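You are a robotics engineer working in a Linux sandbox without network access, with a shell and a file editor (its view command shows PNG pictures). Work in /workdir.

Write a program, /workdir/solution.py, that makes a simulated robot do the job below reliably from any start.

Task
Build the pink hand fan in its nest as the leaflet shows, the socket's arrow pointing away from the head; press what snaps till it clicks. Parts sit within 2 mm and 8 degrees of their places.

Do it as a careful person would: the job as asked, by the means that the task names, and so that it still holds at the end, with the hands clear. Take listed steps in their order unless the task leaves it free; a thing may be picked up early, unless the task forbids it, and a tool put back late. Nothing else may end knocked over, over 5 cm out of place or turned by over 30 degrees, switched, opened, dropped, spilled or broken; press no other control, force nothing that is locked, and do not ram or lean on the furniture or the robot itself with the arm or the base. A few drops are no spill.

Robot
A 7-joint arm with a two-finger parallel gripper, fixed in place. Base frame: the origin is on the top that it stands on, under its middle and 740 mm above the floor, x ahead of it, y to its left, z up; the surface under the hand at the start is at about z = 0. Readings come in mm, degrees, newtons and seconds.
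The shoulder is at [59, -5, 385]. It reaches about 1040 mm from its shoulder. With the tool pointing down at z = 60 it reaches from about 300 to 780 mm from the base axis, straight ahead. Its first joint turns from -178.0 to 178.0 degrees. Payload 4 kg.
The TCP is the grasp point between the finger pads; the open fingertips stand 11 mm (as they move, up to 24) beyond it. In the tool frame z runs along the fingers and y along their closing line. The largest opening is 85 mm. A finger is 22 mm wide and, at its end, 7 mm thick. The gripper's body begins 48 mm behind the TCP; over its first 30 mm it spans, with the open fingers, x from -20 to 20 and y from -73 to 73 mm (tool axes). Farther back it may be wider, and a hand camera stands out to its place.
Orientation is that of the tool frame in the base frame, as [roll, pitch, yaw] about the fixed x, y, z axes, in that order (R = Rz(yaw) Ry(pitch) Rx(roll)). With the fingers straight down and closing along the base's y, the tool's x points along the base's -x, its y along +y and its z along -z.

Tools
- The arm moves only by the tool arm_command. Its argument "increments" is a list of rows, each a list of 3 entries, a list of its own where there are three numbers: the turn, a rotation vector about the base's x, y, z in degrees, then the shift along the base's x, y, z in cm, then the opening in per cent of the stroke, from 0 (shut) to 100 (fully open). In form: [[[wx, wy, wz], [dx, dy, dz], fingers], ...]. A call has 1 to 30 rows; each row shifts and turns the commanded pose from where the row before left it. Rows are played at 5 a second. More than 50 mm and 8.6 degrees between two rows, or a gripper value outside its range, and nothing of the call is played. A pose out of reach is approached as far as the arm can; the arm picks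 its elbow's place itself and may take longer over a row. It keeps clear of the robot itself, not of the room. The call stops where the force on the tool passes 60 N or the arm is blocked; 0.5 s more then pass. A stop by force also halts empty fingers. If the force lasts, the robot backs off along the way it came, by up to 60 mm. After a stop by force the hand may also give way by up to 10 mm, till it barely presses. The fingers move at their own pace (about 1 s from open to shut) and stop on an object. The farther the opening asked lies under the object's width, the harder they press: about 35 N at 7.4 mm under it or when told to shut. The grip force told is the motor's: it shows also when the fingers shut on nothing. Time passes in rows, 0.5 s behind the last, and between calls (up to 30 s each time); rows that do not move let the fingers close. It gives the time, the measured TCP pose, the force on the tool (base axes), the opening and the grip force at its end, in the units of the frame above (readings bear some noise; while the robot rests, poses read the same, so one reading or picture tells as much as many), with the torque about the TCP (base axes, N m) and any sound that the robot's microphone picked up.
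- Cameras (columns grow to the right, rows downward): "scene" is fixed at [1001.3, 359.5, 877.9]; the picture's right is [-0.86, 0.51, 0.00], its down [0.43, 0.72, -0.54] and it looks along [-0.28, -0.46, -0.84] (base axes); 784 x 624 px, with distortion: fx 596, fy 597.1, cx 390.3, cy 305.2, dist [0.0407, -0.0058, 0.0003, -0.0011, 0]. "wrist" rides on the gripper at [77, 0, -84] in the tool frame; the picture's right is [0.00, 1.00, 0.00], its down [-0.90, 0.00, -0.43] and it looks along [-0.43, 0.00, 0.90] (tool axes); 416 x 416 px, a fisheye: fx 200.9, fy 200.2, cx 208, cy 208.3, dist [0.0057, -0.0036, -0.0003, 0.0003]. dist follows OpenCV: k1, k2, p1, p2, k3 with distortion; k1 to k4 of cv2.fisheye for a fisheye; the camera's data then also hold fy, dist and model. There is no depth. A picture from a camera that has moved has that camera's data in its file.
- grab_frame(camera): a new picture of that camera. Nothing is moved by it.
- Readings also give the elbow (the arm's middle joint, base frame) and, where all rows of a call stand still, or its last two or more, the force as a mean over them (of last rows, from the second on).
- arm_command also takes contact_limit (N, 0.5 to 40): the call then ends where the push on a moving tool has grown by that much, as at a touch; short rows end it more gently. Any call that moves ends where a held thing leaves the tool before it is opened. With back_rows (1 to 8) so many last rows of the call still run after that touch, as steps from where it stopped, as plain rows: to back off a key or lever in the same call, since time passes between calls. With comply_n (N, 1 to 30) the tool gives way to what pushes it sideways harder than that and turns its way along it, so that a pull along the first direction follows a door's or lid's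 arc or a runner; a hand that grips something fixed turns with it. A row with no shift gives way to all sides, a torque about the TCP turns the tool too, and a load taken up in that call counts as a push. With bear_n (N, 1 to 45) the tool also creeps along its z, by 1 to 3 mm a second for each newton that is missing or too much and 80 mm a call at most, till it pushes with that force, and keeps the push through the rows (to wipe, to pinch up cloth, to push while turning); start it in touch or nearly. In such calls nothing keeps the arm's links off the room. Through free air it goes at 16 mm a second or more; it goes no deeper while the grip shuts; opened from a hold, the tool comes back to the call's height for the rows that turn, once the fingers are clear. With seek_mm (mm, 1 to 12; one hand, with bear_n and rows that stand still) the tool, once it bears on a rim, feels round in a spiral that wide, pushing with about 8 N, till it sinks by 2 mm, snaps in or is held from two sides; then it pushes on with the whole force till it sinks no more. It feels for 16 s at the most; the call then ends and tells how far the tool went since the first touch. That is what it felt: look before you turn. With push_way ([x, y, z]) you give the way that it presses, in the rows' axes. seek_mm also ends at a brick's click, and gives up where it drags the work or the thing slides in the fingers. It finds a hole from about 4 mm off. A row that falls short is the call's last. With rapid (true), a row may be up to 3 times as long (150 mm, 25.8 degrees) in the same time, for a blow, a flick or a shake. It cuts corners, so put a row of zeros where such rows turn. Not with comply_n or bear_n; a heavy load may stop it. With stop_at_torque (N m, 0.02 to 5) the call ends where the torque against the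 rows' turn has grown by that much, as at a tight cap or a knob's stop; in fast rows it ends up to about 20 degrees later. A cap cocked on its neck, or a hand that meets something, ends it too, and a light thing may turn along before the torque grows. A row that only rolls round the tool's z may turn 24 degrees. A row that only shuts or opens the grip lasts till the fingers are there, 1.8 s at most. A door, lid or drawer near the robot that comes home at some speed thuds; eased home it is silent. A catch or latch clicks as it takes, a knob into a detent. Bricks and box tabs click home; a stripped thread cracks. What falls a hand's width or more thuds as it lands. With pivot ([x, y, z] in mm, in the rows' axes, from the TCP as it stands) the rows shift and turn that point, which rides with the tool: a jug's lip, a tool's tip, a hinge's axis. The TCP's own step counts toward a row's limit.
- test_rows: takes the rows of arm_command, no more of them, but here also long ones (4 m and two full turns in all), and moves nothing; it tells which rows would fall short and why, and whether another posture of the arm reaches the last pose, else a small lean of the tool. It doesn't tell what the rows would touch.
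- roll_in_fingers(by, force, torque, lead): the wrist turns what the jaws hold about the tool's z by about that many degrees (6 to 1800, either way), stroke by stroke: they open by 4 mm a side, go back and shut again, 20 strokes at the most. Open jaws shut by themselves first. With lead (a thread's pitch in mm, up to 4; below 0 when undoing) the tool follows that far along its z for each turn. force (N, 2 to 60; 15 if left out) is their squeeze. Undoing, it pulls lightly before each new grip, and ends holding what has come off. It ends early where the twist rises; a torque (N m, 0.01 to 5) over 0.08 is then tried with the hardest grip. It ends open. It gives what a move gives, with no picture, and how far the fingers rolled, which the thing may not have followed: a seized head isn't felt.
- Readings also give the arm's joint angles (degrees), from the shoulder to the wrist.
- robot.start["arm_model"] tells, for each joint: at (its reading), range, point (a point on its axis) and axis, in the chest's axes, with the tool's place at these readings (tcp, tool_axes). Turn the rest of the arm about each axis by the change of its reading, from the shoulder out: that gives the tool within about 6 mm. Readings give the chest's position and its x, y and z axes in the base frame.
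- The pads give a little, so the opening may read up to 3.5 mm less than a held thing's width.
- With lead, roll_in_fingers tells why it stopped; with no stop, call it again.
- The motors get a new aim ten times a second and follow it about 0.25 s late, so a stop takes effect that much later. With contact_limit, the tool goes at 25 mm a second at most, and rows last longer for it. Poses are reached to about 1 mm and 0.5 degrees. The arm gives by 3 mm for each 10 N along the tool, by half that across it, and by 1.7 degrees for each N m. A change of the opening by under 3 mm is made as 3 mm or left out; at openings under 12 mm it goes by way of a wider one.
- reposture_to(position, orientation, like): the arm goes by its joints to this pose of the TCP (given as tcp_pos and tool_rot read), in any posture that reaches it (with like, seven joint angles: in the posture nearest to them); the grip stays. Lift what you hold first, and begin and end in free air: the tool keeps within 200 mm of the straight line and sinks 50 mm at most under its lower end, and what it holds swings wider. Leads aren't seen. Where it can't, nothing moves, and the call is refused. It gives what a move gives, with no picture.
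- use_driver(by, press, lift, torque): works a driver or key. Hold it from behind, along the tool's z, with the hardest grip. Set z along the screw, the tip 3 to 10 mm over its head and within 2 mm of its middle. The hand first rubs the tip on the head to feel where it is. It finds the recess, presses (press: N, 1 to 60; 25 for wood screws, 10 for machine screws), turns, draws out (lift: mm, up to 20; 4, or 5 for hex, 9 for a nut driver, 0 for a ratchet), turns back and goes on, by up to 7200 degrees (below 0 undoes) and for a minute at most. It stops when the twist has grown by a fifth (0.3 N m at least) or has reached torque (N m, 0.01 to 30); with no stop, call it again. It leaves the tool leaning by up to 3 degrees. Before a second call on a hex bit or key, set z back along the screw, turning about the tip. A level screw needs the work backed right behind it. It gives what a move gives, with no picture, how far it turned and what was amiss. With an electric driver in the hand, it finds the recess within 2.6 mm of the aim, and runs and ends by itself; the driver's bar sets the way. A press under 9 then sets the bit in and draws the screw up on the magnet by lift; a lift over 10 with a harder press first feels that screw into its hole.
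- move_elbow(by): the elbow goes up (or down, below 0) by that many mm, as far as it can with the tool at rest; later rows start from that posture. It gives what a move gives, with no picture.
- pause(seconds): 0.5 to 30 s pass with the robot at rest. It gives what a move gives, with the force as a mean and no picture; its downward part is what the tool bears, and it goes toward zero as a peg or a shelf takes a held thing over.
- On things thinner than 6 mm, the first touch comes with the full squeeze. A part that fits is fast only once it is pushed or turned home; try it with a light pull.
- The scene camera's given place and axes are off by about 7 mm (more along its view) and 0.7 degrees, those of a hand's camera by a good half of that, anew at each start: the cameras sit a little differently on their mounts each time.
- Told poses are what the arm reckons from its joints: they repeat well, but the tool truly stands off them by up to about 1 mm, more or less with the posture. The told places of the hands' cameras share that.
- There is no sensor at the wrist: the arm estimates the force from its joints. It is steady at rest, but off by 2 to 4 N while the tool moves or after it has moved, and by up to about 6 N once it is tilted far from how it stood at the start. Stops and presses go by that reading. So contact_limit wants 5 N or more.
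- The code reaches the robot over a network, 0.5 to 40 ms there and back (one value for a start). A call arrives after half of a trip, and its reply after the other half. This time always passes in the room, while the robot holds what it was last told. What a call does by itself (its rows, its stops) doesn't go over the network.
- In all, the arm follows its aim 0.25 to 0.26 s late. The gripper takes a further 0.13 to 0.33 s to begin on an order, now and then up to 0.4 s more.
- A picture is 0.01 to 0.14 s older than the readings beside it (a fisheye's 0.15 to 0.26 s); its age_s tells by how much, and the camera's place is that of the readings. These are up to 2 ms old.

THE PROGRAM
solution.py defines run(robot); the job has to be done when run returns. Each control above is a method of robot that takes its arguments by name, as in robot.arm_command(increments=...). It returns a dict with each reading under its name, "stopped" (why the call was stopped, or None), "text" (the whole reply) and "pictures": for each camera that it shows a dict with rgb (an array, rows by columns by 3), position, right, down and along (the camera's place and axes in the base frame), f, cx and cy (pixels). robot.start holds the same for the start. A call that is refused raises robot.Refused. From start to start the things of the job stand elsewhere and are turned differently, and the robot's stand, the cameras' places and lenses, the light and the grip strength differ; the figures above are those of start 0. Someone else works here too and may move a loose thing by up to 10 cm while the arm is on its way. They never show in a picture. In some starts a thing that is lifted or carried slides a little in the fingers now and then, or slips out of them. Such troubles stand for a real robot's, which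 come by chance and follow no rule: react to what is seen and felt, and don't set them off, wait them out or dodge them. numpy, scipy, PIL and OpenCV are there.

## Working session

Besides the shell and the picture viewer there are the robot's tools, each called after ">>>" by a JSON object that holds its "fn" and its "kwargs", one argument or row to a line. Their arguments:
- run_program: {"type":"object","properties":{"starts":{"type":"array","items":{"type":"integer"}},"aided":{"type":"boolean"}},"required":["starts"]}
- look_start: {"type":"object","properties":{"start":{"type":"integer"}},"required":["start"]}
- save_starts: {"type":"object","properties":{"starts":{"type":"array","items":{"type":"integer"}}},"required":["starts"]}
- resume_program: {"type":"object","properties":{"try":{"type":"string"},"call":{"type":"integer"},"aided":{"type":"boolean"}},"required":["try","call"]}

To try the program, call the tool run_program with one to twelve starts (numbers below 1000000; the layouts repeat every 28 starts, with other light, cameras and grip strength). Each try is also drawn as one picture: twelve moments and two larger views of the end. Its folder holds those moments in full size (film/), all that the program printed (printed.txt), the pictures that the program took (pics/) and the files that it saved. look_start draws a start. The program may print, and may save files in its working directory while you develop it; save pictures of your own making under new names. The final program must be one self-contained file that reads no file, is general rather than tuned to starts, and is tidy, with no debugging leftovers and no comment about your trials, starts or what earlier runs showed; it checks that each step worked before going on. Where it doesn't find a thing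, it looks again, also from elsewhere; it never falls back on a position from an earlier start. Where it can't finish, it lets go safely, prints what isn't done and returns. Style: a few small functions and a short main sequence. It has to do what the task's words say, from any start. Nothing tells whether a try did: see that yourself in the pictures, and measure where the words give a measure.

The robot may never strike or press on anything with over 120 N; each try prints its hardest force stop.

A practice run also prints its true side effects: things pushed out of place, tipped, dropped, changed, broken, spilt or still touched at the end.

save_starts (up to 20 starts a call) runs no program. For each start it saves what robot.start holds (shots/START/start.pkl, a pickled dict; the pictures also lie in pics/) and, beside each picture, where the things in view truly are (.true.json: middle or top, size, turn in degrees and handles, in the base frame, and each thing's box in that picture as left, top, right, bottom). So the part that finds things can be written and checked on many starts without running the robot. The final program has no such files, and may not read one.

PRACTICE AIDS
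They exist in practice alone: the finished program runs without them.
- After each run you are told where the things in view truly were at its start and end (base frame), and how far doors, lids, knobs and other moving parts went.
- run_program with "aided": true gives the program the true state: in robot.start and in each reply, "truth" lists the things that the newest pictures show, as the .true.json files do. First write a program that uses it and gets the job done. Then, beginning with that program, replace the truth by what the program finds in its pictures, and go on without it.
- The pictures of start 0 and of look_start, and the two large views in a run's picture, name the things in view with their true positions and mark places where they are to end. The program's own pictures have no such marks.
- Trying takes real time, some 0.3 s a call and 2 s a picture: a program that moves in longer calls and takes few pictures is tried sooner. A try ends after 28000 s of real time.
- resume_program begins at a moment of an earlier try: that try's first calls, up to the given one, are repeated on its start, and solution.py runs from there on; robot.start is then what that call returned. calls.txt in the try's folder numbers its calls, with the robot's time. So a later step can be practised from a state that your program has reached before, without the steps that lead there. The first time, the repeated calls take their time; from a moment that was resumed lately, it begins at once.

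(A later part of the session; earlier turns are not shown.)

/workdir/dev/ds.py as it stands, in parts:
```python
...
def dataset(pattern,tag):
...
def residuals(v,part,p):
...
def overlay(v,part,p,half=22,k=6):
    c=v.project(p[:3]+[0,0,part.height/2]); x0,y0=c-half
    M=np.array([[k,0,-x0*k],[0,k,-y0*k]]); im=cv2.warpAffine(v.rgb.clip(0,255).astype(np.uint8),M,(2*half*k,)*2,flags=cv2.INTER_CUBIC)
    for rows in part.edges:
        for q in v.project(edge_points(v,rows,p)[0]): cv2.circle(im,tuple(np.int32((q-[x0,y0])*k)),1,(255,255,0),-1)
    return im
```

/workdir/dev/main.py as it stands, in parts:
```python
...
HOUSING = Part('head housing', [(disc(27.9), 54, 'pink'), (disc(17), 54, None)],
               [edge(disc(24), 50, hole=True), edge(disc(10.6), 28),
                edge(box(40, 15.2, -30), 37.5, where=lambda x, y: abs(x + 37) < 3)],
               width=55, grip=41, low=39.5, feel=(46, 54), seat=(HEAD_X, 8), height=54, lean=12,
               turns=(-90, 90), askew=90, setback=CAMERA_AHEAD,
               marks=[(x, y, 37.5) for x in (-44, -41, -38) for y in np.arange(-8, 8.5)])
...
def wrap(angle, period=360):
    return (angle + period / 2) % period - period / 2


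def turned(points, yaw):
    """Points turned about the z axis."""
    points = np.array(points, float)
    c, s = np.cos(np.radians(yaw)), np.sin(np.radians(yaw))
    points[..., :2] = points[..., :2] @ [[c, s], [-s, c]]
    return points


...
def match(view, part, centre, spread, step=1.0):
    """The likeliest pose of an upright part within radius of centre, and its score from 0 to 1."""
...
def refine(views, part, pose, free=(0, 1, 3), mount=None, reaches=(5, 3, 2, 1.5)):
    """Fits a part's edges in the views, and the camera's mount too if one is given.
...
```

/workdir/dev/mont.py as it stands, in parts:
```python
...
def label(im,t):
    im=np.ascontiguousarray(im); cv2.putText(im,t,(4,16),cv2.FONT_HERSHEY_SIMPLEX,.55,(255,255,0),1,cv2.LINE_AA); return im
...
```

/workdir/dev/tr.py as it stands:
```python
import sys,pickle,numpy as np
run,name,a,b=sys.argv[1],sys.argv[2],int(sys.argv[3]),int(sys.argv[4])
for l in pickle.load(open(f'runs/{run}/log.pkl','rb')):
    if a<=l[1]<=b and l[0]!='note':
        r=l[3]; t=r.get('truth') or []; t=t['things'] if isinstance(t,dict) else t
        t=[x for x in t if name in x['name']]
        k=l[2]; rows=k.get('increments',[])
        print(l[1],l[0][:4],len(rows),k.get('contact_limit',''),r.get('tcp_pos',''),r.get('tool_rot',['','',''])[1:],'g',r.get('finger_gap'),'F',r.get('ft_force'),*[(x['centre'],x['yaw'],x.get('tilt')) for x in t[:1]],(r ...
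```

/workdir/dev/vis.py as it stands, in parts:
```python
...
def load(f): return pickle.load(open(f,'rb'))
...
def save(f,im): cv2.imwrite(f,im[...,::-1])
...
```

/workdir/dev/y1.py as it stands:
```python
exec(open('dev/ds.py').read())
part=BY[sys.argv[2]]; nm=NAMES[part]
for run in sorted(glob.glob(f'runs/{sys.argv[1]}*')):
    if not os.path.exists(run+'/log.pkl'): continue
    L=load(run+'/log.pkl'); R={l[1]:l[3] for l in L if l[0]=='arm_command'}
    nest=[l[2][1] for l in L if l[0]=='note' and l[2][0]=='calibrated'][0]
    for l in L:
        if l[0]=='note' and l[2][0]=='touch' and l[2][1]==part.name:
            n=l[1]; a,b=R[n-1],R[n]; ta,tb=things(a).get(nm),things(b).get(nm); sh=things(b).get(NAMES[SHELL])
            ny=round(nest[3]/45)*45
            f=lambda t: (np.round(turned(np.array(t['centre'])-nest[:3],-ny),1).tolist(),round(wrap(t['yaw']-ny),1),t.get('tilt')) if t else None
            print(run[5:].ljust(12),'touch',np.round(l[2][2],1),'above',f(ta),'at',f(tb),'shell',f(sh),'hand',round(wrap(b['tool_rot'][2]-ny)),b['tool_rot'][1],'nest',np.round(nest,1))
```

```bash
cd /workdir && sed -i 's/n=l\[1\]; a,b=R\[n-1\],R\[n\];/n=l[1]; a,b=R[max(k for k in R if k<n)],R[n];/' dev/y1.py && python dev/y1.py '0[23][0-9]' 'handle cover' | cut -c1-165 | tail -34; grep -h -A1 "sought handle cover" runs/03*/log.txt | grep sought
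```

```text
021_start1   touch [0.  0.1 8.2] above ([1.1, 0.2, 84.0], 0.0, 0) at ([1.1, 0.2, 50.0], 0.0, 0) shell ([0.1, 0.2, 32.0], 0.0, 0) hand 0 0.1 nest [615.2 -63.1   0.   
021_start11  touch [-0.3  0.1  1.7] above ([-0.0, 0.4, 84.0], 0.0, 0) at ([-0.0, -0.6, 43.0], 0.0, 0) shell ([-0.0, -0.6, 32.0], 0.0, 0) hand 0 0.0 nest [714.4 -63. 
021_start12  touch [0.8 0.4 8.4] above ([-0.7, -0.6, 79.0], 0.0, 1) at ([-0.7, -1.6, 44.0], 0.0, 2) shell ([-0.7, -1.6, 32.0], 0.0, 2) hand 0 0.2 nest [714.4 -63.3  
021_start13  touch [ 0.1 -0.6  8.2] above ([0.6, -0.8, 84.0], 0.0, 0) at ([-0.4, -0.8, 50.0], 0.0, 0) shell ([-0.4, 0.2, 32.0], 0.0, 0) hand 0 0.0 nest [665.2 -12.6 
021_start16  touch [-0.9  0.3  1.6] above ([1.5, -1.1, 83.0], 0.0, 0) at ([1.5, -0.1, 43.0], 0.0, 0) shell ([1.5, -0.1, 32.0], 0.0, 0) hand 0 0.2 nest [665.9 -14.5  
021_start4   touch [ 0.6 -0.1  1.6] above ([-0.3, -0.4, 84.0], 0.0, 0) at ([-1.3, -0.4, 44.0], 0.0, 0) shell ([-0.3, -0.4, 32.0], 0.0, 0) hand 0 3.8 nest [ 512.7 -23
021_start5   touch [ 0.1 -0.2  1.9] above ([-1.1, 0.1, 84.0], 0.0, 0) at ([-0.1, -0.9, 44.0], 0.0, 0) shell ([-0.1, -0.9, 32.0], 0.0, 0) hand 0 -0.2 nest [ 665.1 -11
021_start8   touch [ 0.6 -0.7  7.2] above ([0.0, -1.6, 84.0], 0.0, 0) at ([0.0, -1.6, 49.0], 0.0, 1) shell ([0.0, -0.6, 32.0], 0.0, 0) hand 0 -0.4 nest [ 664.4 -113.
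027_start14  touch [-0.5 -0.9  1.7] above ([-0.5, -0.1, 55.0], 0.0, 0) at ([-0.5, -1.1, 43.0], 0.0, 0) shell ([-0.5, -1.1, 32.0], 0.0, 0) hand 0 0.1 nest [ 714.9 -11
027_start8   touch [ 0.1 -0.6  7.9] above ([0.9, -1.6, 54.0], 0.0, 0) at ([0.9, -1.6, 50.0], 0.0, 0) shell ([-0.1, -0.6, 32.0], 0.0, 0) hand 0 -0.1 nest [ 664.4 -112
030_start18  touch [ 0.2 -0.6  7. ] above ([-0.2, -0.8, 83.0], 0.0, 0) at ([-0.2, -0.8, 49.0], 0.0, 3) shell ([-0.2, -0.8, 32.0], 0.0, 0) hand 0 -0.3 nest [ 664.2 -1
030_start19  touch [ 0.6 -0.1  8.3] above ([-1.7, -1.5, 84.0], -1.0, 0) at ([-1.7, -0.5, 50.0], 0.0, 0) shell ([-0.7, -0.5, 32.0], 0.0, 0) hand 0 0.1 nest [664.5 -12
030_start20  touch [ 0.2 -0.5  1.6] above ([0.7, -0.3, 84.0], 0.0, 0) at ([0.7, -1.3, 44.0], 0.0, 0) shell ([0.7, -0.3, 32.0], 0.0, 0) hand 0 0.0 nest [664.7 -14.7  
030_start21  touch [-0.9 -1.1  6.1] above ([-0.9, -1.1, 84.0], 0.0, 0) at ([-0.9, -2.1, 48.0], 0.0, 2) shell ([0.1, -0.1, 32.0], 0.0, 0) hand 0 -0.6 nest [664.9 -63.
030_start22  touch [ 0.7 -0.4  2. ] above ([-1.0, -0.7, 84.0], 0.0, 0) at ([-1.0, -0.7, 43.0], 0.0, 0) shell ([0.0, -0.7, 32.0], 0.0, 0) hand 0 0.1 nest [ 615.3 -113
030_start23  touch [ 0.  -0.1  1.7] above ([-0.5, 0.4, 84.0], 0.0, 0) at ([-0.5, 0.4, 44.0], 0.0, 0) shell ([-0.5, 0.4, 32.0], 0.0, 0) hand 0 -0.2 nest [665.4 -12.5 
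030_start24  touch [ 0.3 -0.   1.7] above ([-0.9, -0.8, 84.0], 0.0, 0) at ([-0.9, -0.8, 43.0], 0.0, 0) shell ([0.1, -0.8, 32.0], 0.0, 0) hand 0 -0.1 nest [615.2 -63.
030_start26  touch [ 0.7 -0.3  1.7] above ([-1.7, 0.1, 85.0], 0.0, 0) at ([-0.7, 0.1, 43.0], 0.0, 0) shell ([0.3, -0.9, 32.0], 0.0, 0) hand 0 -0.1 nest [ 665.1 -113.
030_start27  touch [ 0.4 -0.2  1.5] above ([1.0, -0.2, 84.0], 0.0, 0) at ([1.0, -0.2, 44.0], 0.0, 0) shell ([2.0, -0.2, 32.0], 0.0, 0) hand 0 -0.1 nest [ 614.8 -115.
031_start15  touch [-0.4 -1.2  5.9] above ([-0.7, -1.6, 84.0], 0.0, 0) at ([-0.7, -1.6, 48.0], 0.0, 2) shell ([0.3, -0.6, 32.0], 0.0, 0) hand 0 -0.4 nest [ 664.4 -11
031_start25  touch [-0.3 -0.3  7.9] above ([0.6, -0.8, 84.0], 0.0, 0) at ([0.6, -0.8, 50.0], 0.0, 0) shell ([0.6, 0.2, 32.0], 0.0, 0) hand 0 -0.1 nest [ 615.2 -163.6
031_start5   touch [-0.1 -1.   8.1] above ([-1.3, -1.1, 85.0], 0.0, 0) at ([-1.3, -2.1, 50.0], 0.0, 0) shell ([-0.3, -0.1, 32.0], 0.0, 0) hand 0 0.0 nest [ 664.9 -11
031_start5   touch [-0.5 -0.8  7.9] above ([-1.3, -1.1, 84.0], 0.0, 0) at ([-2.3, -2.1, 50.0], 0.0, 1) shell ([-0.3, -0.1, 32.0], 0.0, 0) hand 0 0.1 nest [ 664.9 -11
033_start0   touch [0.  0.1 5.9] above ([0.0, 0.3, 84.0], 0.0, 0) at ([0.0, -0.7, 48.0], 0.0, 3) shell ([0.0, -0.7, 32.0], 0.0, 0) hand 0 0.0 nest [ 664.3 -113.     
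033_start10  touch [0.1 0.2 8.3] above ([-0.5, 0.1, 84.0], 0.0, 0) at ([-0.5, 0.1, 50.0], 0.0, 0) shell ([0.5, 0.1, 32.0], 0.0, 0) hand 0 0.0 nest [615.1 -13.5   0. 
033_start11  touch [-0.2 -0.3  7.4] above ([-1.0, 0.4, 84.0], 0.0, 0) at ([-1.0, -0.6, 49.0], 0.0, 1) shell ([-0.0, -0.6, 32.0], 0.0, 0) hand 0 -0.4 nest [714.4 -63.
033_start13  touch [-0.8 -1.1  6.6] above ([-1.3, -0.9, 84.0], 0.0, 0) at ([-2.3, -1.9, 48.0], 0.0, 2) shell ([-0.3, -0.9, 32.0], 0.0, 0) hand 0 -0.2 nest [665.1 -12
033_start16  touch [ 0.3 -0.3  1.8] above ([0.5, 0.6, 84.0], 0.0, 0) at ([1.5, 0.6, 43.0], 0.0, 0) shell ([1.5, 0.6, 32.0], 0.0, 0) hand 0 0.0 nest [665.6 -14.5   0.
033_start2   touch [-0.4 -0.1  7.6] above ([-1.9, -1.2, 84.0], 0.0, 0) at ([-1.9, -1.2, 50.0], 0.0, 0) shell ([0.1, -1.2, 32.0], 0.0, 0) hand 0 -0.1 nest [613.8 -63.
033_start3   touch [-0.5 -0.3  8. ] above ([-0.2, 0.5, 84.0], 0.0, 0) at ([-0.2, 0.5, 50.0], 0.0, 1) shell ([0.8, 1.5, 32.0], 0.0, 0) hand 0 -0.3 nest [ 716.5 -113.8
033_start4   touch [ 0.6 -0.   1.7] above ([-1.1, -0.4, 84.0], 0.0, 1) at ([-1.1, 0.6, 44.0], 0.0, 0) shell ([-0.1, -0.4, 32.0], 0.0, 0) hand 0 3.9 nest [ 512.9 -235
033_start6   touch [0.4 0.2 4.4] above ([0.1, 0.6, 85.0], 0.0, 0) at ([0.1, -0.4, 47.0], 0.0, 2) shell ([0.1, 0.6, 32.0], 0.0, 0) hand 0 -0.4 nest [665.6 -13.1   0. 
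033_start7   touch [0.  0.1 6.6] above ([-0.3, -0.0, 84.0], 0.0, 0) at ([-0.3, -0.0, 49.0], 0.0, 2) shell ([0.7, -2.0, 32.0], 0.0, 0) hand 0 -0.1 nest [664.  -13.7  
033_start9   touch [ 0.7 -0.6  1.7] above ([-1.0, -1.1, 84.0], 0.0, 0) at ([-0.3, -0.4, 43.0], 0.0, 0) shell ([-0.3, -0.4, 32.0], 0.0, 0) hand 0 -0.1 nest [479.5 389
 228 odd sought handle cover [0.28 -1.77 1.20]
 213 odd sought handle cover [1.55 -0.15 1.30]
 203 odd sought handle cover [0.55 -0.30 0.00]
 215 odd sought handle cover [0.64 1.02 1.00]
 204 odd sought handle cover [0.94 0.79 0.30]
 220 odd sought handle cover [0.95 1.30 4.60]
 234 odd sought handle cover [2.77 0.20 2.00]
 217 odd sought handle cover [2.02 -1.19 1.20]
 213 odd sought handle cover [1.12 0.18 2.60]
 244 odd sought handle cover [1.78 -0.55 1.30]
 216 odd sought handle cover [1.37 1.29 0.10]
 206 odd sought handle cover [1.23 -0.43 1.20]
 280 odd sought handle cover [0.25 0.58 0.30]
 234 odd sought handle cover [1.67 0.60 -0.40]
 209 odd sought handle cover [2.81 -0.91 1.30]
```

```bash
cd /workdir && cat > dev/y2.py <<'EOF'
exec(open('dev/ds.py').read())
ims=[]; E=[]
for run,o,n,part,tp,V in dataset('03[013]','fit'):
    if part is not HOUSING or n[2]<.5 or tp is None: continue
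    v=V(); p=np.array(n[3]); 
    p2,_,sh=refine([v],HOUSING,p,(0,1,3),reaches=(3,2,1.5))
    cam=turned(v.origin-p[:3],-p[3])
    E.append([wrap(p[3]-tp[3]),wrap(p2[3]-tp[3])])
    print(run.ljust(12),np.round(E[-1],1),np.round(turned(p[:2]-tp[:2],-p[3]),1),np.round(cam),np.round(residuals(v,HOUSING,np.r_[p[:3],tp[3]])[2],1))
    ims.append(label(overlay(v,HOUSING,p,95,2),run))
print(np.mean(E,0),np.std(E,0)); save('v/a.png',mgrid(ims[:8],4))
EOF
python dev/y2.py
```

```text
030_start17  [1.6 0.2] [-0.9  1.1] [ -0.   0. 186.] [ nan -0.2  nan  0.1]
030_start17  [ 1.1 -0.1] [-1.5  0.7] [ -1.   2. 187.] [ nan  0.1  nan -0. ]
030_start18  [0.5 0.1] [-0.5  0.7] [  0.   4. 175.] [ nan -0.   nan  0.1]
030_start19  [0.5 0.1] [-0.4 -0.5] [  0.  -1. 184.] [nan 0.  nan 0.1]
030_start20  [1.1 0.2] [-1.8  0.4] [  2.  -2. 179.] [ nan -0.4  nan  0.2]
030_start21  [1.2 0.2] [-0.2  0.3] [  2.  -3. 184.] [ nan -0.3  nan  0.1]
030_start22  [-0.5 -0.7] [-0.2  0.1] [  5.   4. 188.] [ nan  0.4  nan -0.4]
030_start23  [-0.4 -0.5] [0.6 0.1] [  3.   1. 181.] [ nan  0.3  nan -0.3]
030_start24  [0.3 0.4] [-0.5  0.2] [  0.   5. 183.] [nan 0.3 nan 0.3]
030_start26  [1.2 0.8] [-0.7  0.4] [ -2.  -1. 187.] [ nan -0.4  nan  0.6]
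030_start27  [ 0.  -0.4] [-2.2  0.6] [ -2.   2. 181.] [ nan  0.3  nan -0.2]
031_start15  [1.2 0.7] [-0.5  0.6] [  0.  -3. 185.] [ nan -0.3  nan  0.6]
031_start17  [1.7 0.5] [-0.7  1. ] [ -0.  -1. 186.] [ nan -0.3  nan  0.3]
031_start25  [ 1.4 -0. ] [-1.6  0. ] [ -0.   5. 179.] [ nan -0.5  nan -0.3]
031_start5   [1.3 0.5] [0.5 0.7] [ -3.  -1. 181.] [ nan -0.1  nan  0.6]
033_start0   [ 0.2 -0.5] [0.1 0.2] [ -4.   4. 175.] [ nan  0.3  nan -0.3]
033_start10  [-0.  -0.5] [-0.9 -0. ] [  3.  -2. 182.] [ nan  0.   nan -0.5]
033_start11  [0.9 0.5] [-0.   0.6] [  1.  -1. 190.] [nan 0.1 nan 0.3]
033_start12  [1.4 0.9] [-0.5  0.7] [ -1.   4. 182.] [ nan -0.7  nan  0.5]
033_start13  [-0.4 -0.6] [-0.6  0.2] [ -3.  -3. 175.] [ nan  0.4  nan -0.1]
033_start16  [0.8 0.2] [-2.1 -1. ] [  0.  -2. 182.] [ nan -0.1  nan -0. ]
033_start2   [ 0.1 -0.5] [-0.2  0.7] [ -1.  -2. 181.] [ nan  0.4  nan -0.2]
033_start3   [1.6 0.5] [-1.1 -0.9] [  1.  -3. 181.] [ nan -0.2  nan  0.5]
033_start4   [1.1 0.1] [ 0.3 -0.1] [  2.  -3. 184.] [nan 0.1 nan 0.2]
033_start4   [0.1 0.5] [-0.6  0.2] [  3.   1. 183.] [nan 0.1 nan 0.4]
033_start6   [0.5 0.1] [-1.   0.2] [ -1.  -0. 180.] [nan 0.  nan 0.2]
033_start7   [ 0.  -0.2] [-1.3  1.1] [ -2.  -1. 173.] [ nan  0.2  nan -0. ]
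033_start9   [-0.5 -0.1] [-0.5  0.1] [  2.  -0. 183.] [ nan -0.   nan -0.3]
[0.65 0.08] [0.69 0.44]
```

View /workdir/v/a.png

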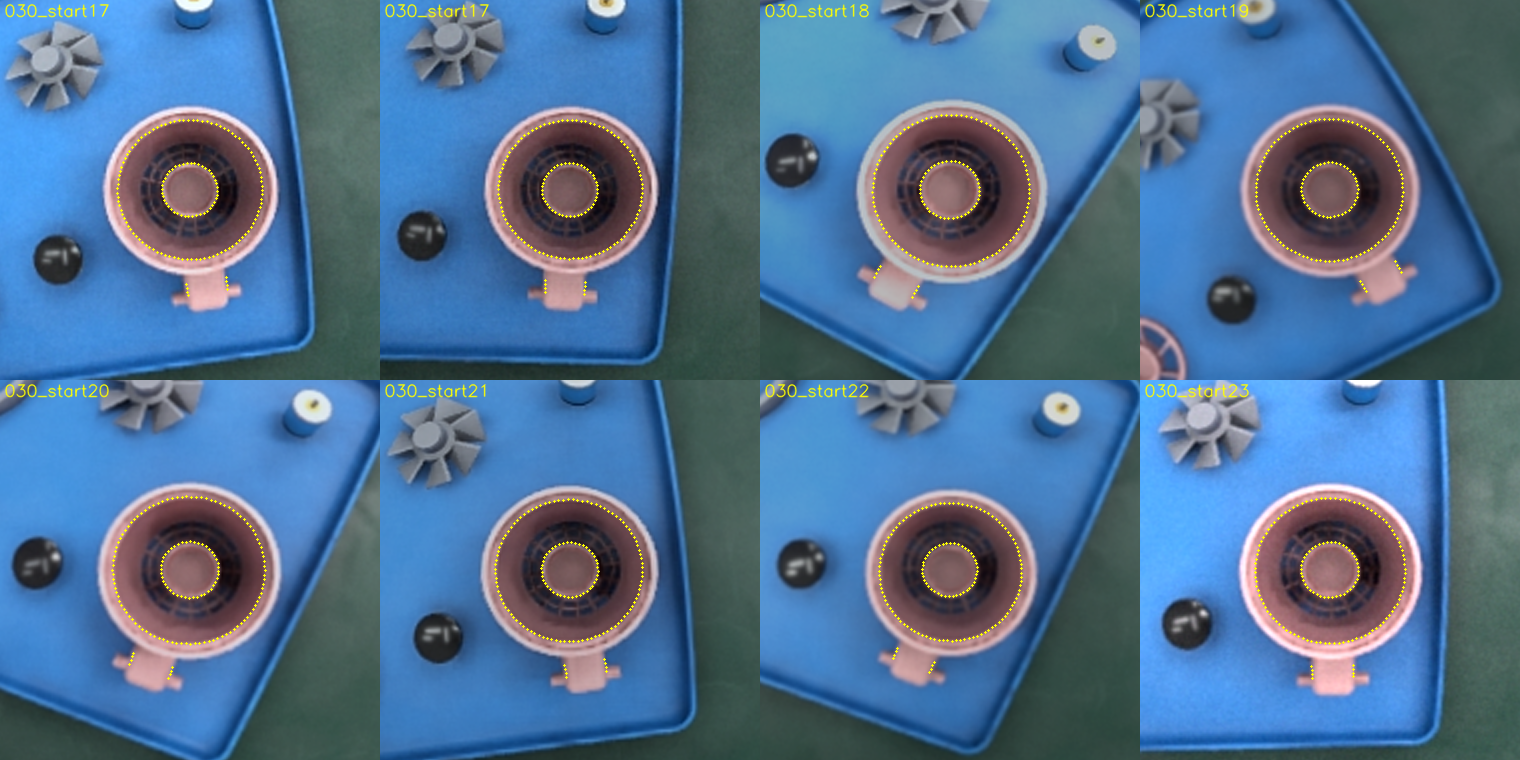

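```bash
cd /workdir && python dev/y1.py '033_start3' 'switch board' | cut -c1-175; sed -n '/fit switch board/,/fit button/p' runs/033_start3/log.txt | cut -c1-120; python dev/tr.py 033_start3 'switch board' 96 103 | cut -c1-170;  python dev/y1.py '033_start6' 'handle shell' | cut -c1-175; sed -n '1,/fit socket/p' runs/033_start6/log.txt | cut -c1-120; python dev/tr.py 033_start6 'shell' 21 29 | cut -c1-170
```

```text
033_start3   touch [ 0.3 -0.1  1.7] above ([34.8, 0.5, 60.0], 0.0, 0) at ([34.8, 0.5, 42.0], 0.0, 0) shell ([0.8, 0.5, 32.0], 0.0, 0) hand 0 -0.1 nest [ 716.5 -113.8    0.    
033_start3   touch [-0.1 -0.9  4. ] above ([34.8, 0.5, 60.0], 0.0, 0) at ([34.8, -0.5, 44.0], 0.0, 0) shell ([0.8, 1.5, 32.0], 0.0, 0) hand 0 0.0 nest [ 716.5 -113.8    0.    
033_start3   touch [-0.6  0.2  1.7] above ([34.8, 0.5, 60.0], 0.0, 0) at ([34.8, 0.5, 42.0], 0.0, 0) shell ([0.8, 0.5, 32.0], 0.0, 0) hand 0 0.0 nest [ 716.5 -113.8    0.    9
033_start3   touch [ 0.1 -0.8  4.2] above ([34.8, 0.5, 60.0], 0.0, 0) at ([34.8, -0.5, 44.0], 0.0, 0) shell ([0.8, 1.5, 32.0], 0.0, 0) hand 0 0.2 nest [ 716.5 -113.8    0.    
033_start3   touch [0.2 0.4 1.4] above ([33.8, 0.5, 60.0], 0.0, 1) at ([34.8, 0.5, 41.0], 0.0, 1) shell ([0.8, 0.5, 32.0], 0.0, 0) hand 0 0.1 nest [ 716.5 -113.8    0.    90.1
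  95 fit switch board 0.70 [670.0 -274.5 4.00 85.53] True
  98 grasp switch board [0.39 0.03 -0.00] 12.00 [1.10 -0.40 2.80]
 100 carried switch board None 12.00
 101 touch switch board [0.34 -0.13 1.70]
 102 STOP stopped in row 3: it sank and bears again, or is held from two sides; the commanded pose is now the measured o
 102 odd sought switch board [-0.16 2.47 1.80]
 102 odd put back switch board
 104 carried switch board None 12.00
 109 fit switch board 0.70 [670.5 -274.0 4.00 85.79] True
 112 grasp switch board [0.31 -0.26 -0.20] 12.00 [-0.10 0.50 0.90]
 114 carried switch board None 12.00
 115 touch switch board [-0.07 -0.93 4.00]
 116 STOP stopped in row 3: it sank and bears again, or is held from two sides; the commanded pose is now the measured o
 116 odd sought switch board [0.33 -0.33 1.80]
 116 odd put back switch board
 118 carried switch board None 12.00
 123 fit switch board 0.68 [670.9 -273.4 4.00 86.23] True
 126 grasp switch board [-0.33 -0.55 -0.00] 12.00 [-0.80 1.60 1.90]
 128 carried switch board None 12.00
 129 touch switch board [-0.63 0.18 1.70]
 130 STOP stopped in row 3: it sank and bears again, or is held from two sides; the commanded pose is now the measured o
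 130 odd sought switch board [-0.33 2.88 2.00]
 130 odd put back switch board
 132 carried switch board None 12.00
 137 fit switch board 0.71 [671.4 -272.6 4.00 85.59] True
 140 grasp switch board [-0.06 -0.46 -0.50] 12.00 [0.10 0.30 1.20]
 142 carried switch board None 12.00
 143 touch switch board [0.06 -0.83 4.20]
 144 STOP stopped in row 3: it sank and bears again, or is held from two sides; the commanded pose is now the measured o
 144 odd sought switch board [1.66 -0.43 2.30]
 144 odd put back switch board
 146 carried switch board None 12.00
 151 fit switch board 0.72 [672.0 -272.8 4.00 85.14] True
 154 grasp switch board [-0.52 -0.17 0.10] 12.00 [0.00 0.90 1.70]
 156 carried switch board None 12.00
 157 touch switch board [0.21 0.37 1.40]
 162 pressed switch board -0.17
 163 candidate button cap 0.69 [660.3 -413.3 4.00 0.00]
 165 fit button cap 0.65 [660.8 -413.8 4.00 85.14] True
96 arm_ 4  [670.6, -274.8, 45.1] [-0.1, 85.6] g 24.4 F [0.6, 0.6, 1.8] ([669.0, -274.0, 10.0], 86.0, 0)  
97 arm_ 4 8 [670.3, -274.4, 31.2] [-0.1, 85.6] g 24.4 F [1.2, -0.6, 2.4] ([669.0, -274.0, 10.0], 86.0, 0)  
98 arm_ 2  [670.4, -274.5, 31.4] [-0.1, 85.6] g 12.0 F [1.1, -0.4, 2.8] ([669.0, -274.0, 10.0], 85.0, 0)  
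99 arm_ 4  [669.7, -274.4, 81.6] [-0.1, 85.6] g 12.0 F [-0.9, 0.8, 1.3] ([669.0, -274.0, 60.0], 85.0, 0)  
100 arm_ 12  [716.6, -79.7, 81.8] [-0.1, 89.9] g 12.0 F [-1.2, 0.1, -0.2] ([716.0, -79.0, 60.0], 90.0, 0)  
101 arm_ 8 7 [717.0, -79.2, 63.4] [-0.1, 89.9] g 12.0 F [-1.2, 1.3, 3.0] ([716.0, -79.0, 42.0], 90.0, 0) stopped in row 8: the force on the tool  
102 arm_ 3  [714.4, -79.7, 63.5] [-0.4, 89.6] g 12.0 F [-0.3, 0.1, 3.4] ([714.0, -79.0, 42.0], 90.0, 2) stopped in row 3: it sank and bears agai 
103 arm_ 2  [714.0, -78.9, 80.6] [-0.2, 89.6] g 12.0 F [-0.7, 0.2, -0.9] ([713.0, -79.0, 59.0], 90.0, 1)  
033_start6   touch [0.4 0.1 2.6] above ([-0.9, 0.6, 50.0], 0.0, 1) at ([0.1, 0.6, 32.0], 0.0, 0) shell ([0.1, 0.6, 32.0], 0.0, 0) hand 0 0.0 nest [665.6 -13.1   0.   90.3]
033_start6   touch [0.1 0.  2.9] above ([0.1, -0.4, 49.0], 0.0, 0) at ([0.1, -0.4, 32.0], 0.0, 0) shell ([0.1, -0.4, 32.0], 0.0, 0) hand 0 0.2 nest [665.6 -13.1   0.   90.3]
033_start6   touch [0.1 0.2 1.9] above ([-0.9, -0.4, 51.0], 0.0, 0) at ([0.1, 0.6, 34.0], 0.0, 0) shell ([0.1, 0.6, 34.0], 0.0, 0) hand 0 0.1 nest [665.6 -13.1   0.   90.3]
   1 nest [653.4 277.2 616.0 -258.0] 0.75 [670.7 -14.39 0.00 90.00]
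  13 calibrated [665.6 -13.07 0.00 90.31] [0.34 -0.18 -0.49 1.20 1.61 0.95] 0.98
  19 candidate handle shell 0.93 [679.8 -221.7 4.00 90.26]
  21 fit handle shell 0.92 [680.6 -222.5 4.00 90.29] True
  24 grasp handle shell [-0.69 -0.05 0.17] 40.00 [0.50 0.90 0.10]
  26 carried handle shell None 40.00
  27 touch handle shell [0.43 0.13 2.60]
  28 odd sought handle shell [0.52 -0.17 2.40]
  28 odd put back handle shell
  30 carried handle shell None 40.00
  35 fit handle shell 0.93 [681.9 -221.1 4.00 90.49] True
  38 grasp handle shell [-0.31 -0.37 -0.43] 40.00 [-0.80 1.40 -0.20]
  40 carried handle shell None 40.00
  41 touch handle shell [0.14 0.04 2.90]
  42 odd sought handle shell [0.85 0.53 2.80]
  42 odd put back handle shell
  44 carried handle shell None 40.00
  49 fit handle shell 0.93 [681.9 -220.0 4.00 90.99] True
  52 grasp handle shell [-0.20 -0.64 -0.33] 40.00 [0.70 -0.80 0.70]
  54 carried handle shell None 40.00
  55 touch handle shell [0.11 0.24 1.90]
  56 odd sought handle shell [1.61 0.33 -0.10]
  61 pressed handle shell -0.18
  64 check handle shell [1.06 -0.21 0.00 0.01] 1.00
  64 candidate socket block 0.78 [680.3 -331.6 4.00 90.18]
  66 fit socket block 0.86 [680.9 -332.2 4.00 90.47] True
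21 grab 0   ['', ''] g None F None ([680.0, -223.0, 11.0], 90.0, 0)  
22 arm_ 4  [680.2, -223.1, 45.8] [0.0, 90.4] g 52.5 F [-0.1, -1.3, 1.5] ([680.0, -223.0, 11.0], 90.0, 0)  
23 arm_ 4 8 [679.9, -222.6, 29.4] [-0.1, 90.4] g 52.5 F [0.3, 0.9, 0.0] ([680.0, -223.0, 11.0], 90.0, 0)  
24 arm_ 2  [679.9, -222.6, 29.3] [0.0, 90.4] g 40.0 F [0.5, 0.9, 0.1] ([680.0, -223.0, 11.0], 90.0, 0)  
25 arm_ 3  [680.0, -222.1, 70.0] [-0.2, 90.4] g 40.0 F [0.3, 1.4, 0.0] ([680.0, -223.0, 49.0], 90.0, 1)  
26 arm_ 12  [665.3, -13.1, 70.8] [-0.1, 90.3] g 40.0 F [-0.2, -0.8, 0.1] ([665.0, -14.0, 50.0], 90.0, 1)  
27 arm_ 7 7 [665.5, -12.7, 52.9] [0.0, 90.2] g 40.0 F [-1.1, 1.6, 1.2] ([665.0, -13.0, 32.0], 90.0, 0) stopped in row 7: the force on the tool  
28 arm_ 3  [665.8, -12.6, 52.7] [-0.3, 89.9] g 40.0 F [-8.4, -2.8, 7.7] ([665.0, -13.0, 32.0], 90.0, 1)  
29 arm_ 2  [669.1, -10.0, 66.8] [-0.4, 89.2] g 40.0 F [0.1, -1.2, -1.1] ([669.0, -10.0, 46.0], 89.0, 0)  
```

```bash
cd /workdir && python dev/tr.py 033_start3 'switch board' 155 165 | cut -c1-170; python dev/tr.py 033_start3 'shell' 30 42 | cut -c1-170; cat > dev/y3.py <<'EOF'
import sys,glob,re,collections,numpy as np
T=collections.defaultdict(list)
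for f in sorted(glob.glob(f'runs/{sys.argv[1]}*/log.txt')):
    for l in open(f):
        m=re.match(r'\s*\d+ (touch|pressed|push|odd sought) ([a-z ]+?) \[?(-?\d.*)',l)
        if m: T[m[2],m[1]].append(float(re.findall(r'-?\d+\.\d+',m[3])[-1]))
for k in sorted(T): print(k,' '.join(f'{v:.1f}' for v in sorted(T[k])))
EOF
python dev/y3.py '03[013]'
```

```text
155 arm_ 4  [671.9, -273.0, 82.0] [-0.3, 85.0] g 12.0 F [-0.1, 1.1, -0.6] ([671.0, -272.0, 60.0], 85.0, 0)  
156 arm_ 11  [716.5, -80.0, 81.8] [0.0, 89.9] g 12.0 F [-1.6, 0.1, 1.4] ([716.0, -80.0, 60.0], 90.0, 1)  
157 arm_ 8 7 [716.5, -79.6, 63.2] [0.1, 89.9] g 12.0 F [-0.9, -0.2, 2.7] ([716.0, -79.0, 41.0], 90.0, 1) stopped in row 8: the force on the tool  
158 arm_ 2  [716.5, -79.6, 63.3] [0.1, 89.9] g 16.0 F [0.2, -0.5, 1.6] ([715.0, -79.0, 40.0], 90.0, 0)  
159 arm_ 3  [717.1, -80.2, 93.5] [0.0, 89.9] g 16.0 F [-0.5, 0.1, -0.1] ([715.0, -79.0, 40.0], 90.0, 0)  
160 arm_ 6  [716.6, -79.6, 76.6] [0.1, 89.9] g 16.0 F [-0.3, 0.1, 0.2] ([715.0, -79.0, 40.0], 90.0, 0)  
161 arm_ 6 7 [717.0, -79.6, 63.4] [0.1, 89.9] g 16.0 F [0.0, 0.8, 3.3] ([715.0, -79.0, 40.0], 90.0, 0) stopped in row 6: the force on the tool  
162 arm_ 4 10 [717.3, -79.8, 63.4] [-0.1, 90.2] g 16.0 F [-0.5, 0.3, 3.2] ([715.0, -79.0, 40.0], 90.0, 0) stopped in row 4: the force on the tool  
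163 arm_ 1  [717.1, -79.2, 82.8] [-0.1, 90.3] g 16.0 F [-1.1, 1.0, 1.3] ([715.0, -79.0, 40.0], 90.0, 0)  
164 arm_ 14  [659.4, -413.0, 89.5] [1.9, 95.0] g 85.1 F [0.1, 0.9, 0.9] ([715.0, -79.0, 40.0], 90.0, 0)  
165 grab 0   ['', ''] g None F None ([715.0, -79.0, 40.0], 90.0, 0)  
30 arm_ 4 8 [722.8, -294.5, 29.0] [2.0, 85.5] g 52.4 F [-0.4, 0.9, 1.2] ([721.0, -295.0, 11.0], 85.0, 0)  
31 arm_ 2  [722.6, -294.4, 29.1] [2.0, 85.5] g 40.0 F [0.0, 0.6, 1.0] ([721.0, -295.0, 11.0], 85.0, 0)  
32 arm_ 3  [721.8, -294.6, 69.7] [2.0, 85.5] g 40.0 F [-0.2, 0.6, -0.8] ([721.0, -296.0, 51.0], 85.0, 0)  
33 arm_ 11  [716.7, -113.0, 70.9] [2.3, 90.1] g 40.0 F [-1.2, -0.3, -0.1] ([716.0, -114.0, 53.0], 90.0, 0)  
34 arm_ 8 7 [716.7, -112.6, 51.5] [2.2, 90.1] g 40.0 F [-0.6, 1.3, 0.2] ([715.0, -113.0, 33.0], 90.0, 0) stopped in row 8: the force on the tool  
35 arm_ 2  [717.1, -112.9, 51.7] [2.2, 90.1] g 44.0 F [-0.2, 1.2, 0.6] ([715.0, -113.0, 32.0], 90.0, 0)  
36 arm_ 3  [716.1, -113.3, 81.6] [2.2, 90.1] g 44.0 F [-1.1, 1.4, -1.2] ([715.0, -113.0, 32.0], 90.0, 0)  
37 arm_ 6  [717.0, -113.7, 77.0] [0.0, 90.1] g 30.8 F [-0.6, 0.2, 1.2] ([715.0, -113.0, 32.0], 90.0, 0)  
38 arm_ 6 7 [717.6, -113.8, 62.4] [0.0, 90.1] g 30.8 F [-2.1, 2.0, 2.3] ([715.0, -113.0, 32.0], 90.0, 0) stopped in row 6: the force on the tool  
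39 arm_ 4 10 [717.5, -113.7, 62.4] [0.0, 90.1] g 30.8 F [-1.8, 1.9, 2.8] ([715.0, -113.0, 32.0], 90.0, 0) stopped in row 4: the force on the tool  
40 arm_ 1  [716.3, -114.3, 81.2] [0.0, 90.1] g 30.8 F [-0.4, 0.5, 1.7] ([715.0, -113.0, 32.0], 90.0, 0)  
41 arm_ 6  [716.2, -133.7, 89.8] [0.0, 90.0] g 85.1 F [-0.7, 0.3, 0.5] ([715.0, -113.0, 32.0], 90.0, 0)  
42 grab 0   ['', ''] g None F None ([715.0, -113.0, 32.0], 90.0, 0)  
('battery cell', 'pressed') -0.1 -0.0 -0.0 -0.0 -0.0 0.1 0.1 0.1 0.1 0.1 0.1 0.1 0.2 0.2 0.2 0.2 0.2 0.3 0.3 0.3 0.4 0.4 0.4 0.5 0.5 0.6
('battery cell', 'touch') -0.6 -0.5 -0.5 -0.5 -0.5 -0.4 -0.4 -0.4 -0.3 -0.3 -0.3 -0.3 -0.2 -0.2 -0.2 -0.2 -0.2 -0.0 0.1 0.1 0.1 0.1 0.2 0.2 0.3 0.7
('button cap', 'push') -3.6 -2.2 -1.7 -1.5 -1.3 -1.0 -0.8 -0.8 -0.5 -0.4 -0.4 -0.4 -0.2 0.2 0.4
('button cap', 'touch') 0.0 0.0 0.1 0.2 0.3 0.3 0.3 0.4 0.4 0.5 0.6 0.8 0.9 1.1 1.2 1.2 1.2 1.2 1.2 1.3 1.3 1.3 1.3 1.4 1.4 1.5
('cell clip', 'push') -4.0 -3.7 -3.3 -3.1 -2.1 -1.8 -1.6 -1.5 -1.4 -1.3 -1.3 -1.1 -1.0 -0.6 -0.5 -0.4 -0.4 -0.3 -0.1 -0.1 0.1 0.1 0.1 0.3 0.3 0.4
('cell clip', 'touch') 0.6 1.4 1.4 1.4 1.5 1.5 1.5 1.5 1.5 1.6 1.6 1.6 1.7 1.7 1.7 1.7 1.7 1.7 1.7 1.7 1.7 1.8 1.8 1.9 1.9 1.9
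('display cap', 'pressed') -0.3 -0.2 -0.2 -0.2 -0.1 -0.1 -0.1 -0.0 -0.0 -0.0 -0.0 0.1 0.1 0.1 0.1 0.2 0.2 0.3 0.3 0.3 1.0 1.2 1.6
('display cap', 'touch') 0.6 0.7 0.8 0.9 0.9 0.9 0.9 1.0 1.0 1.0 1.1 1.1 1.1 1.1 1.1 1.2 1.2 1.2 1.3 1.4 1.4 1.7 1.9
('front grille', 'odd sought') 0.2
('front grille', 'pressed') -0.2 -0.1 0.1 0.1 0.1 0.1 0.1 0.1 0.2 0.2 0.2 0.2 0.2 0.2 0.2 0.3 0.3 0.3 0.3 0.4 0.4 0.5 0.6
('front grille', 'touch') -0.2 -0.1 -0.1 -0.1 -0.1 0.0 0.0 0.0 0.0 0.0 0.0 0.0 0.0 0.1 0.1 0.1 0.1 0.1 0.2 0.2 0.2 0.5 2.1
('front ring', 'pressed') -1.0 -0.4 -0.2 -0.1 0.0 0.0 0.0 0.0 0.1 0.1 0.1 0.1 0.1 0.2 0.2 0.3 0.3 0.3 0.4 0.4 0.4 0.4 1.1
('front ring', 'touch') 0.4 0.4 0.5 0.5 0.5 0.6 0.6 0.6 0.6 0.6 0.6 0.6 0.7 0.8 0.8 0.8 0.9 0.9 0.9 1.0 1.0 1.0 1.1
('handle cover', 'odd sought') -0.4 0.0 0.1 0.3 0.3 1.0 1.2 1.2 1.2 1.3 1.3 1.3 2.0 2.6 4.6
('handle cover', 'pressed') -0.1
('handle cover', 'push') -2.0 -0.4 -0.3 -0.3 -0.1 -0.1 0.0 0.0 0.2 0.3 0.3 0.3 0.4 0.5 0.5 0.5 0.6 2.5
('handle cover', 'touch') 1.5 1.6 1.7 1.7 1.7 1.7 1.7 1.8 2.0 4.4 5.9 5.9 6.1 6.6 6.6 7.0 7.4 7.6 7.9 7.9 8.0 8.1 8.3 8.3
('handle shell', 'odd sought') -0.1 2.4 2.8
('handle shell', 'pressed') -0.9 -0.9 -0.4 -0.4 -0.2 -0.2 -0.2 -0.2 -0.1 0.0 0.0 0.1 0.1 0.1 0.1 0.1 0.2 0.2 0.3 0.3 0.3 0.4 0.4 0.4 0.4 0.5 1.3
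('handle shell', 'touch') -0.2 -0.1 -0.1 -0.1 -0.1 0.0 0.0 0.0 0.0 0.1 0.1 0.1 0.1 0.1 0.1 0.2 0.2 0.2 0.2 0.2 0.2 0.2 0.3 0.3 0.5 1.4 1.9 2.6 2.9
('head housing', 'odd sought') -0.7 -0.3 0.0 0.0 0.0 0.1 0.4 1.4 4.3 6.0
('head housing', 'pressed') -5.3 -0.2 -0.1 -0.1 -0.1 -0.1 0.0 0.0 0.0 0.1 0.1 0.1 0.1 0.1 0.1 0.2 0.2 0.2 0.2 0.2 0.2 0.3 0.3 0.3 0.3 0.4
('head housing', 'touch') -0.2 -0.2 -0.1 -0.1 -0.1 -0.1 -0.1 0.0 0.0 0.0 0.0 0.0 0.1 0.1 0.2 0.2 0.3 0.3 6.9 7.3 7.3 7.4 7.4 7.5 7.7 7.8 7.9 8.0
('impeller', 'push') -0.2 -0.1 0.0 0.0 0.0 0.0 0.1 0.1 0.1 0.2 0.2 0.2 0.3 0.3 0.3 0.3 0.4 0.4 0.4 0.4 0.4 0.5 0.5
('impeller', 'touch') 1.2 1.2 1.3 1.3 1.3 1.3 1.4 1.4 1.4 1.4 1.5 1.5 1.5 1.5 1.5 1.6 1.6 1.6 1.6 1.6 1.6 1.7 1.9
('motor', 'pressed') -0.3 -0.3 -0.3 -0.2 -0.2 -0.2 -0.1 -0.1 -0.1 -0.1 -0.0 -0.0 -0.0 -0.0 -0.0 -0.0 -0.0 0.1 0.2 0.3 0.3 0.4 0.4
('motor', 'touch') -0.9 -0.9 -0.9 -0.8 -0.8 -0.8 -0.6 -0.5 -0.4 -0.4 -0.3 -0.3 -0.3 -0.3 -0.2 -0.2 -0.1 -0.0 -0.0 -0.0 0.2 0.2 0.3
('socket block', 'odd sought') 0.0
('socket block', 'pressed') -0.1 -0.0 -0.0 -0.0 -0.0 0.1 0.1 0.1 0.1 0.1 0.1 0.1 0.1 0.1 0.2 0.2 0.2 0.3 0.3 0.3 0.3 0.3 0.4 0.5 0.5 0.5 0.5
('socket block', 'touch') -0.4 -0.1 0.0 0.0 0.0 0.1 0.1 0.2 0.2 0.2 0.2 0.2 0.3 0.3 0.3 0.3 0.3 0.4 0.4 0.4 0.4 0.5 0.5 0.5 0.7 0.7 6.7
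('switch board', 'odd sought') -0.3 1.8 1.8 2.0 2.3
('switch board', 'pressed') -0.3 -0.3 -0.3 -0.3 -0.2 -0.2 -0.2 -0.2 -0.1 -0.1 -0.1 -0.1 -0.1 0.0 0.0 0.0 0.0 0.0 0.0 0.1 0.2 0.2 0.2 0.2 0.2 0.3
('switch board', 'touch') -0.6 -0.5 -0.5 -0.5 -0.5 -0.4 -0.4 -0.2 -0.2 -0.2 0.1 0.2 0.2 0.5 0.5 0.5 0.5 0.5 0.6 0.6 0.7 0.9 0.9 1.0 1.4 1.7 1.7 3.8 4.0 4.2
```

```bash
cd /workdir && python dev/tr.py 033_start6 'display cap' 202 211 | cut -c1-190; python dev/tr.py 033_start11 'display cap' 212 220 | cut -c1-190;  python dev/tr.py 033_start10 'handle cover' 211 221 | cut -c1-190; python - <<'EOF'
import pickle
L=pickle.load(open('runs/033_start6/log.pkl','rb'))
r=[l for l in L if l[0]=='arm_command'][-1][3]
print(r['truth'])
EOF
```

```text
202 arm_ 10  [665.7, 84.0, 100.6] [-0.1, 90.3] g 23.2 F [-1.1, 0.1, 1.4] ([666.0, 83.0, 78.0], 90.0, 2)  
203 arm_ 5 7 [666.3, 83.2, 89.3] [0.0, 90.3] g 23.2 F [-0.7, -0.7, 1.4] ([666.0, 83.0, 66.0], 90.0, 2) stopped in row 5: the force on the tool  
204 arm_ 2  [666.3, 83.2, 89.2] [0.0, 90.3] g 27.2 F [-0.7, -0.6, 0.3] ([666.0, 83.0, 66.0], 90.0, 0)  
205 arm_ 3  [665.9, 83.4, 118.9] [-0.1, 90.3] g 27.2 F [0.1, 1.8, 0.5] ([666.0, 83.0, 66.0], 90.0, 0)  
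206 arm_ 6  [664.4, 83.1, 107.7] [-0.1, 90.3] g 0.0 F [1.2, -0.5, 0.8] ([666.0, 83.0, 66.0], 90.0, 0)  
207 arm_ 6 7 [666.2, 83.4, 94.2] [-0.1, 90.3] g 0.0 F [0.2, 0.5, 1.0] ([667.0, 83.0, 66.0], 90.0, 0) stopped in row 6: the force on the tool  : snap
stopp
208 arm_ 9 35 [666.4, 83.3, 94.2] [-0.1, 90.2] g 0.0 F [-1.6, 0.3, 1.3] ([667.0, 83.0, 66.0], 90.0, 0) stopped in row 7: the force on the tool  
209 arm_ 1  [665.4, 83.3, 112.7] [0.1, 90.2] g 0.0 F [0.4, 1.4, -0.2] ([667.0, 83.0, 66.0], 90.0, 0)  
210 arm_ 9  [600.6, 228.4, 89.5] [0.1, 112.7] g 85.2 F [0.9, 0.4, -0.2] ([667.0, 83.0, 66.0], 90.0, 0)  
211 grab 0   ['', ''] g None F None ([667.0, 83.0, 66.0], 90.0, 0)  
212 arm_ 9  [715.0, 32.3, 100.4] [0.0, 90.1] g 23.2 F [-0.2, 0.9, 2.0] ([715.0, 32.0, 77.0], 89.0, 0)  
213 arm_ 5 7 [715.9, 32.4, 89.6] [0.0, 90.1] g 23.2 F [-0.1, 1.5, 2.7] ([716.0, 32.0, 66.0], 89.0, 0) stopped in row 5: the force on the tool  
214 arm_ 2  [715.1, 33.1, 89.4] [0.0, 90.1] g 27.2 F [0.4, 1.4, 1.7] ([715.0, 32.0, 66.0], 89.0, 0)  
215 arm_ 3  [714.5, 32.6, 118.7] [-0.1, 90.1] g 27.2 F [0.9, 1.4, 1.7] ([715.0, 32.0, 66.0], 89.0, 0)  
216 arm_ 6  [715.1, 33.0, 107.6] [-0.1, 90.1] g 0.0 F [-0.5, 0.8, 0.5] ([715.0, 32.0, 66.0], 89.0, 0)  
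217 arm_ 6 7 [714.8, 32.9, 94.2] [0.0, 90.1] g 0.0 F [0.6, 1.5, 3.0] ([715.0, 33.0, 66.0], 89.0, 0) stopped in row 6: the force on the tool  : snap
stopp
218 arm_ 9 35 [715.6, 32.9, 94.3] [0.2, 89.8] g 0.0 F [-0.3, 1.3, 3.3] ([716.0, 33.0, 66.0], 89.0, 0) stopped in row 9: the force on the tool  
219 arm_ 1  [715.3, 32.5, 112.8] [0.1, 89.9] g 0.0 F [0.2, 2.8, 1.9] ([716.0, 33.0, 66.0], 89.0, 0)  
220 arm_ 9  [641.2, 159.1, 89.6] [0.0, 112.9] g 85.2 F [-1.5, 0.3, 1.0] ([716.0, 33.0, 66.0], 89.0, 0)  
211 arm_ 14  [614.6, -14.7, 105.4] [0.1, 89.9] g 40.1 F [1.4, -0.8, -0.6] ([615.0, -14.0, 84.0], 90.0, 0)  
212 arm_ 13 7 [615.0, -14.8, 71.6] [0.0, 89.9] g 40.1 F [2.0, -0.7, 2.4] ([615.0, -14.0, 50.0], 90.0, 0) stopped in row 11: the force on the tool 
213 arm_ 3  [615.0, -13.8, 65.9] [1.3, 91.4] g 40.1 F [-0.1, -1.0, 2.8] ([615.0, -14.0, 45.0], 91.0, 2) stopped in row 3: it sank and bears agai 
214 arm_ 7 25 [615.1, -13.7, 65.8] [1.5, 91.2] g 40.1 F [0.4, -0.6, 4.6] ([615.0, -14.0, 45.0], 91.0, 2) stopped in row 6: the force on the tool  
215 arm_ 2  [615.0, -13.6, 64.7] [1.5, 91.2] g 43.9 F [1.2, -1.2, 2.0] ([615.0, -14.0, 44.0], 91.0, 2)  
216 arm_ 3  [614.8, -13.3, 95.2] [1.5, 91.2] g 43.9 F [0.1, -1.6, 1.4] ([615.0, -14.0, 44.0], 91.0, 2)  
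217 arm_ 6  [614.9, -15.0, 89.3] [0.0, 91.2] g 0.0 F [0.7, -0.9, 1.3] ([615.0, -14.0, 44.0], 91.0, 2)  
218 arm_ 6 7 [616.0, -14.2, 75.6] [0.0, 91.2] g 0.0 F [-0.6, -0.2, 2.3] ([616.0, -13.0, 43.0], 90.0, 0) stopped in row 6: the force on the tool  
219 arm_ 9 35 [615.5, -14.0, 74.7] [0.0, 91.1] g 0.0 F [-0.3, -1.2, 4.0] ([615.0, -13.0, 42.0], 90.0, 0) stopped in row 8: the force on the tool  : snap
stopp
220 arm_ 1  [614.3, -14.5, 93.3] [0.1, 91.1] g 0.0 F [0.2, -0.3, 0.8] ([615.0, -13.0, 42.0], 90.0, 0)  
221 arm_ 3  [614.8, -14.6, 199.3] [0.1, 91.1] g 0.0 F [0.2, -1.0, 1.7] ([615.0, -13.0, 42.0], 90.0, 0)  
[{'name': 'ribbed handle shell', 'centre': [665.0, -13.0, 32.0], 'size': [120.0, 40.0, 13.0], 'yaw': 90.0, 'tilt': 0, 'foot_top_z': [25.0, 38.0]}, {'name': 'charging socket block', 'centre': [665.0, -66.0, 37.0], 'size': [8.0, 20.0, 19.0], 'yaw': 90.0, 'tilt': 0, 'foot_top_z': [27.0, 46.0]}, {'name': 'fan battery cell', 'centre': [665.0, -27.0, 36.0], 'size': [65.0, 18.0, 18.0], 'yaw': 90.0, 'tilt': 11, 'foot_top_z': [25.0, 47.0]}, {'name': 'switch board', 'centre': [666.0, 22.0, 40.0], 'size': [23.0, 31.0, 11.0], 'yaw': 90.0, 'tilt': 0, 'foot_top_z': [34.0, 45.0]}, {'name': 'head housing', 'centre': [665.0, 74.0, 35.0], 'size': [75.0, 55.0, 54.0], 'yaw': 90.0, 'tilt': 0, 'foot_top_z': [8.0, 62.0]}, {'name': 'small motor', 'centre': [665.0, 83.0, 41.0], 'size': [16.0, 16.0, 29.0], 'yaw': 84.0, 'tilt': 0, 'foot_top_z': [26.0, 55.0]}, {'name': 'front grille', 'centre': [666.0, 83.0, 62.0], 'size': [51.0, 50.0, 8.0], 'yaw': 91.0, 'tilt': 0, 'foot_top_z': [58.0, 66.0]}, {'name': 'cell clip', 'centre': [665.0, -26.0, 40.0], 'size': [14.0, 24.0, 15.0], 'yaw': 90.0, 'tilt': 0, 'foot_top_z': [33.0, 48.0]}, {'name': 'button cap', 'centre': [666.0, 22.0, 47.0], 'size': [12.0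, 12.0, 11.0], 'yaw': 90.0, 'tilt': 0, 'foot_top_z': [42.0, 53.0]}, {'name': 'loose impeller', 'centre': [665.0, 83.0, 49.0], 'size': [44.0, 45.0, 17.0], 'yaw': 90.0, 'tilt': 0, 'foot_top_z': [40.0, 57.0]}, {'name': 'display cap', 'centre': [666.0, 83.0, 66.0], 'size': [24.0, 23.0, 8.0], 'yaw': 90.0, 'tilt': 0, 'foot_top_z': [62.0, 70.0]}, {'name': 'front ring', 'centre': [665.0, 83.0, 63.0], 'size': [60.0, 60.0, 10.0], 'yaw': 90.0, 'tilt': 0, 'foot_top_z': [58.0, 69.0]}, {'name': 'handle cover', 'centre': [665.0, -13.0, 42.0], 'size': [120.0, 40.0, 18.0], 'yaw': 90.0, 'tilt': 0, 'foot_top_z': [34.0, 51.0]}, {'name': 'handle parts tray', 'centre': [615.0, -248.0, 7.0], 'size': [250.0, 230.0, 14.0], 'yaw': 90.0, 'tilt': 0, 'foot_top_z': [0.0, 14.0]}, {'name': 'hand fan leaflet', 'centre': [344.0, -73.0, 133.0], 'size': [420.0, 193.0, 265.0], 'yaw': 87.0, 'tilt': 0, 'foot_top_z': [0.0, 265.0]}, {'name': 'head parts tray', 'centre': [651.0, 283.0, 7.0], 'size': [210.0, 230.0, 14.0], 'yaw': 112.0, 'tilt': 0, 'foot_top_z': [0.0, 14.0]}]
```

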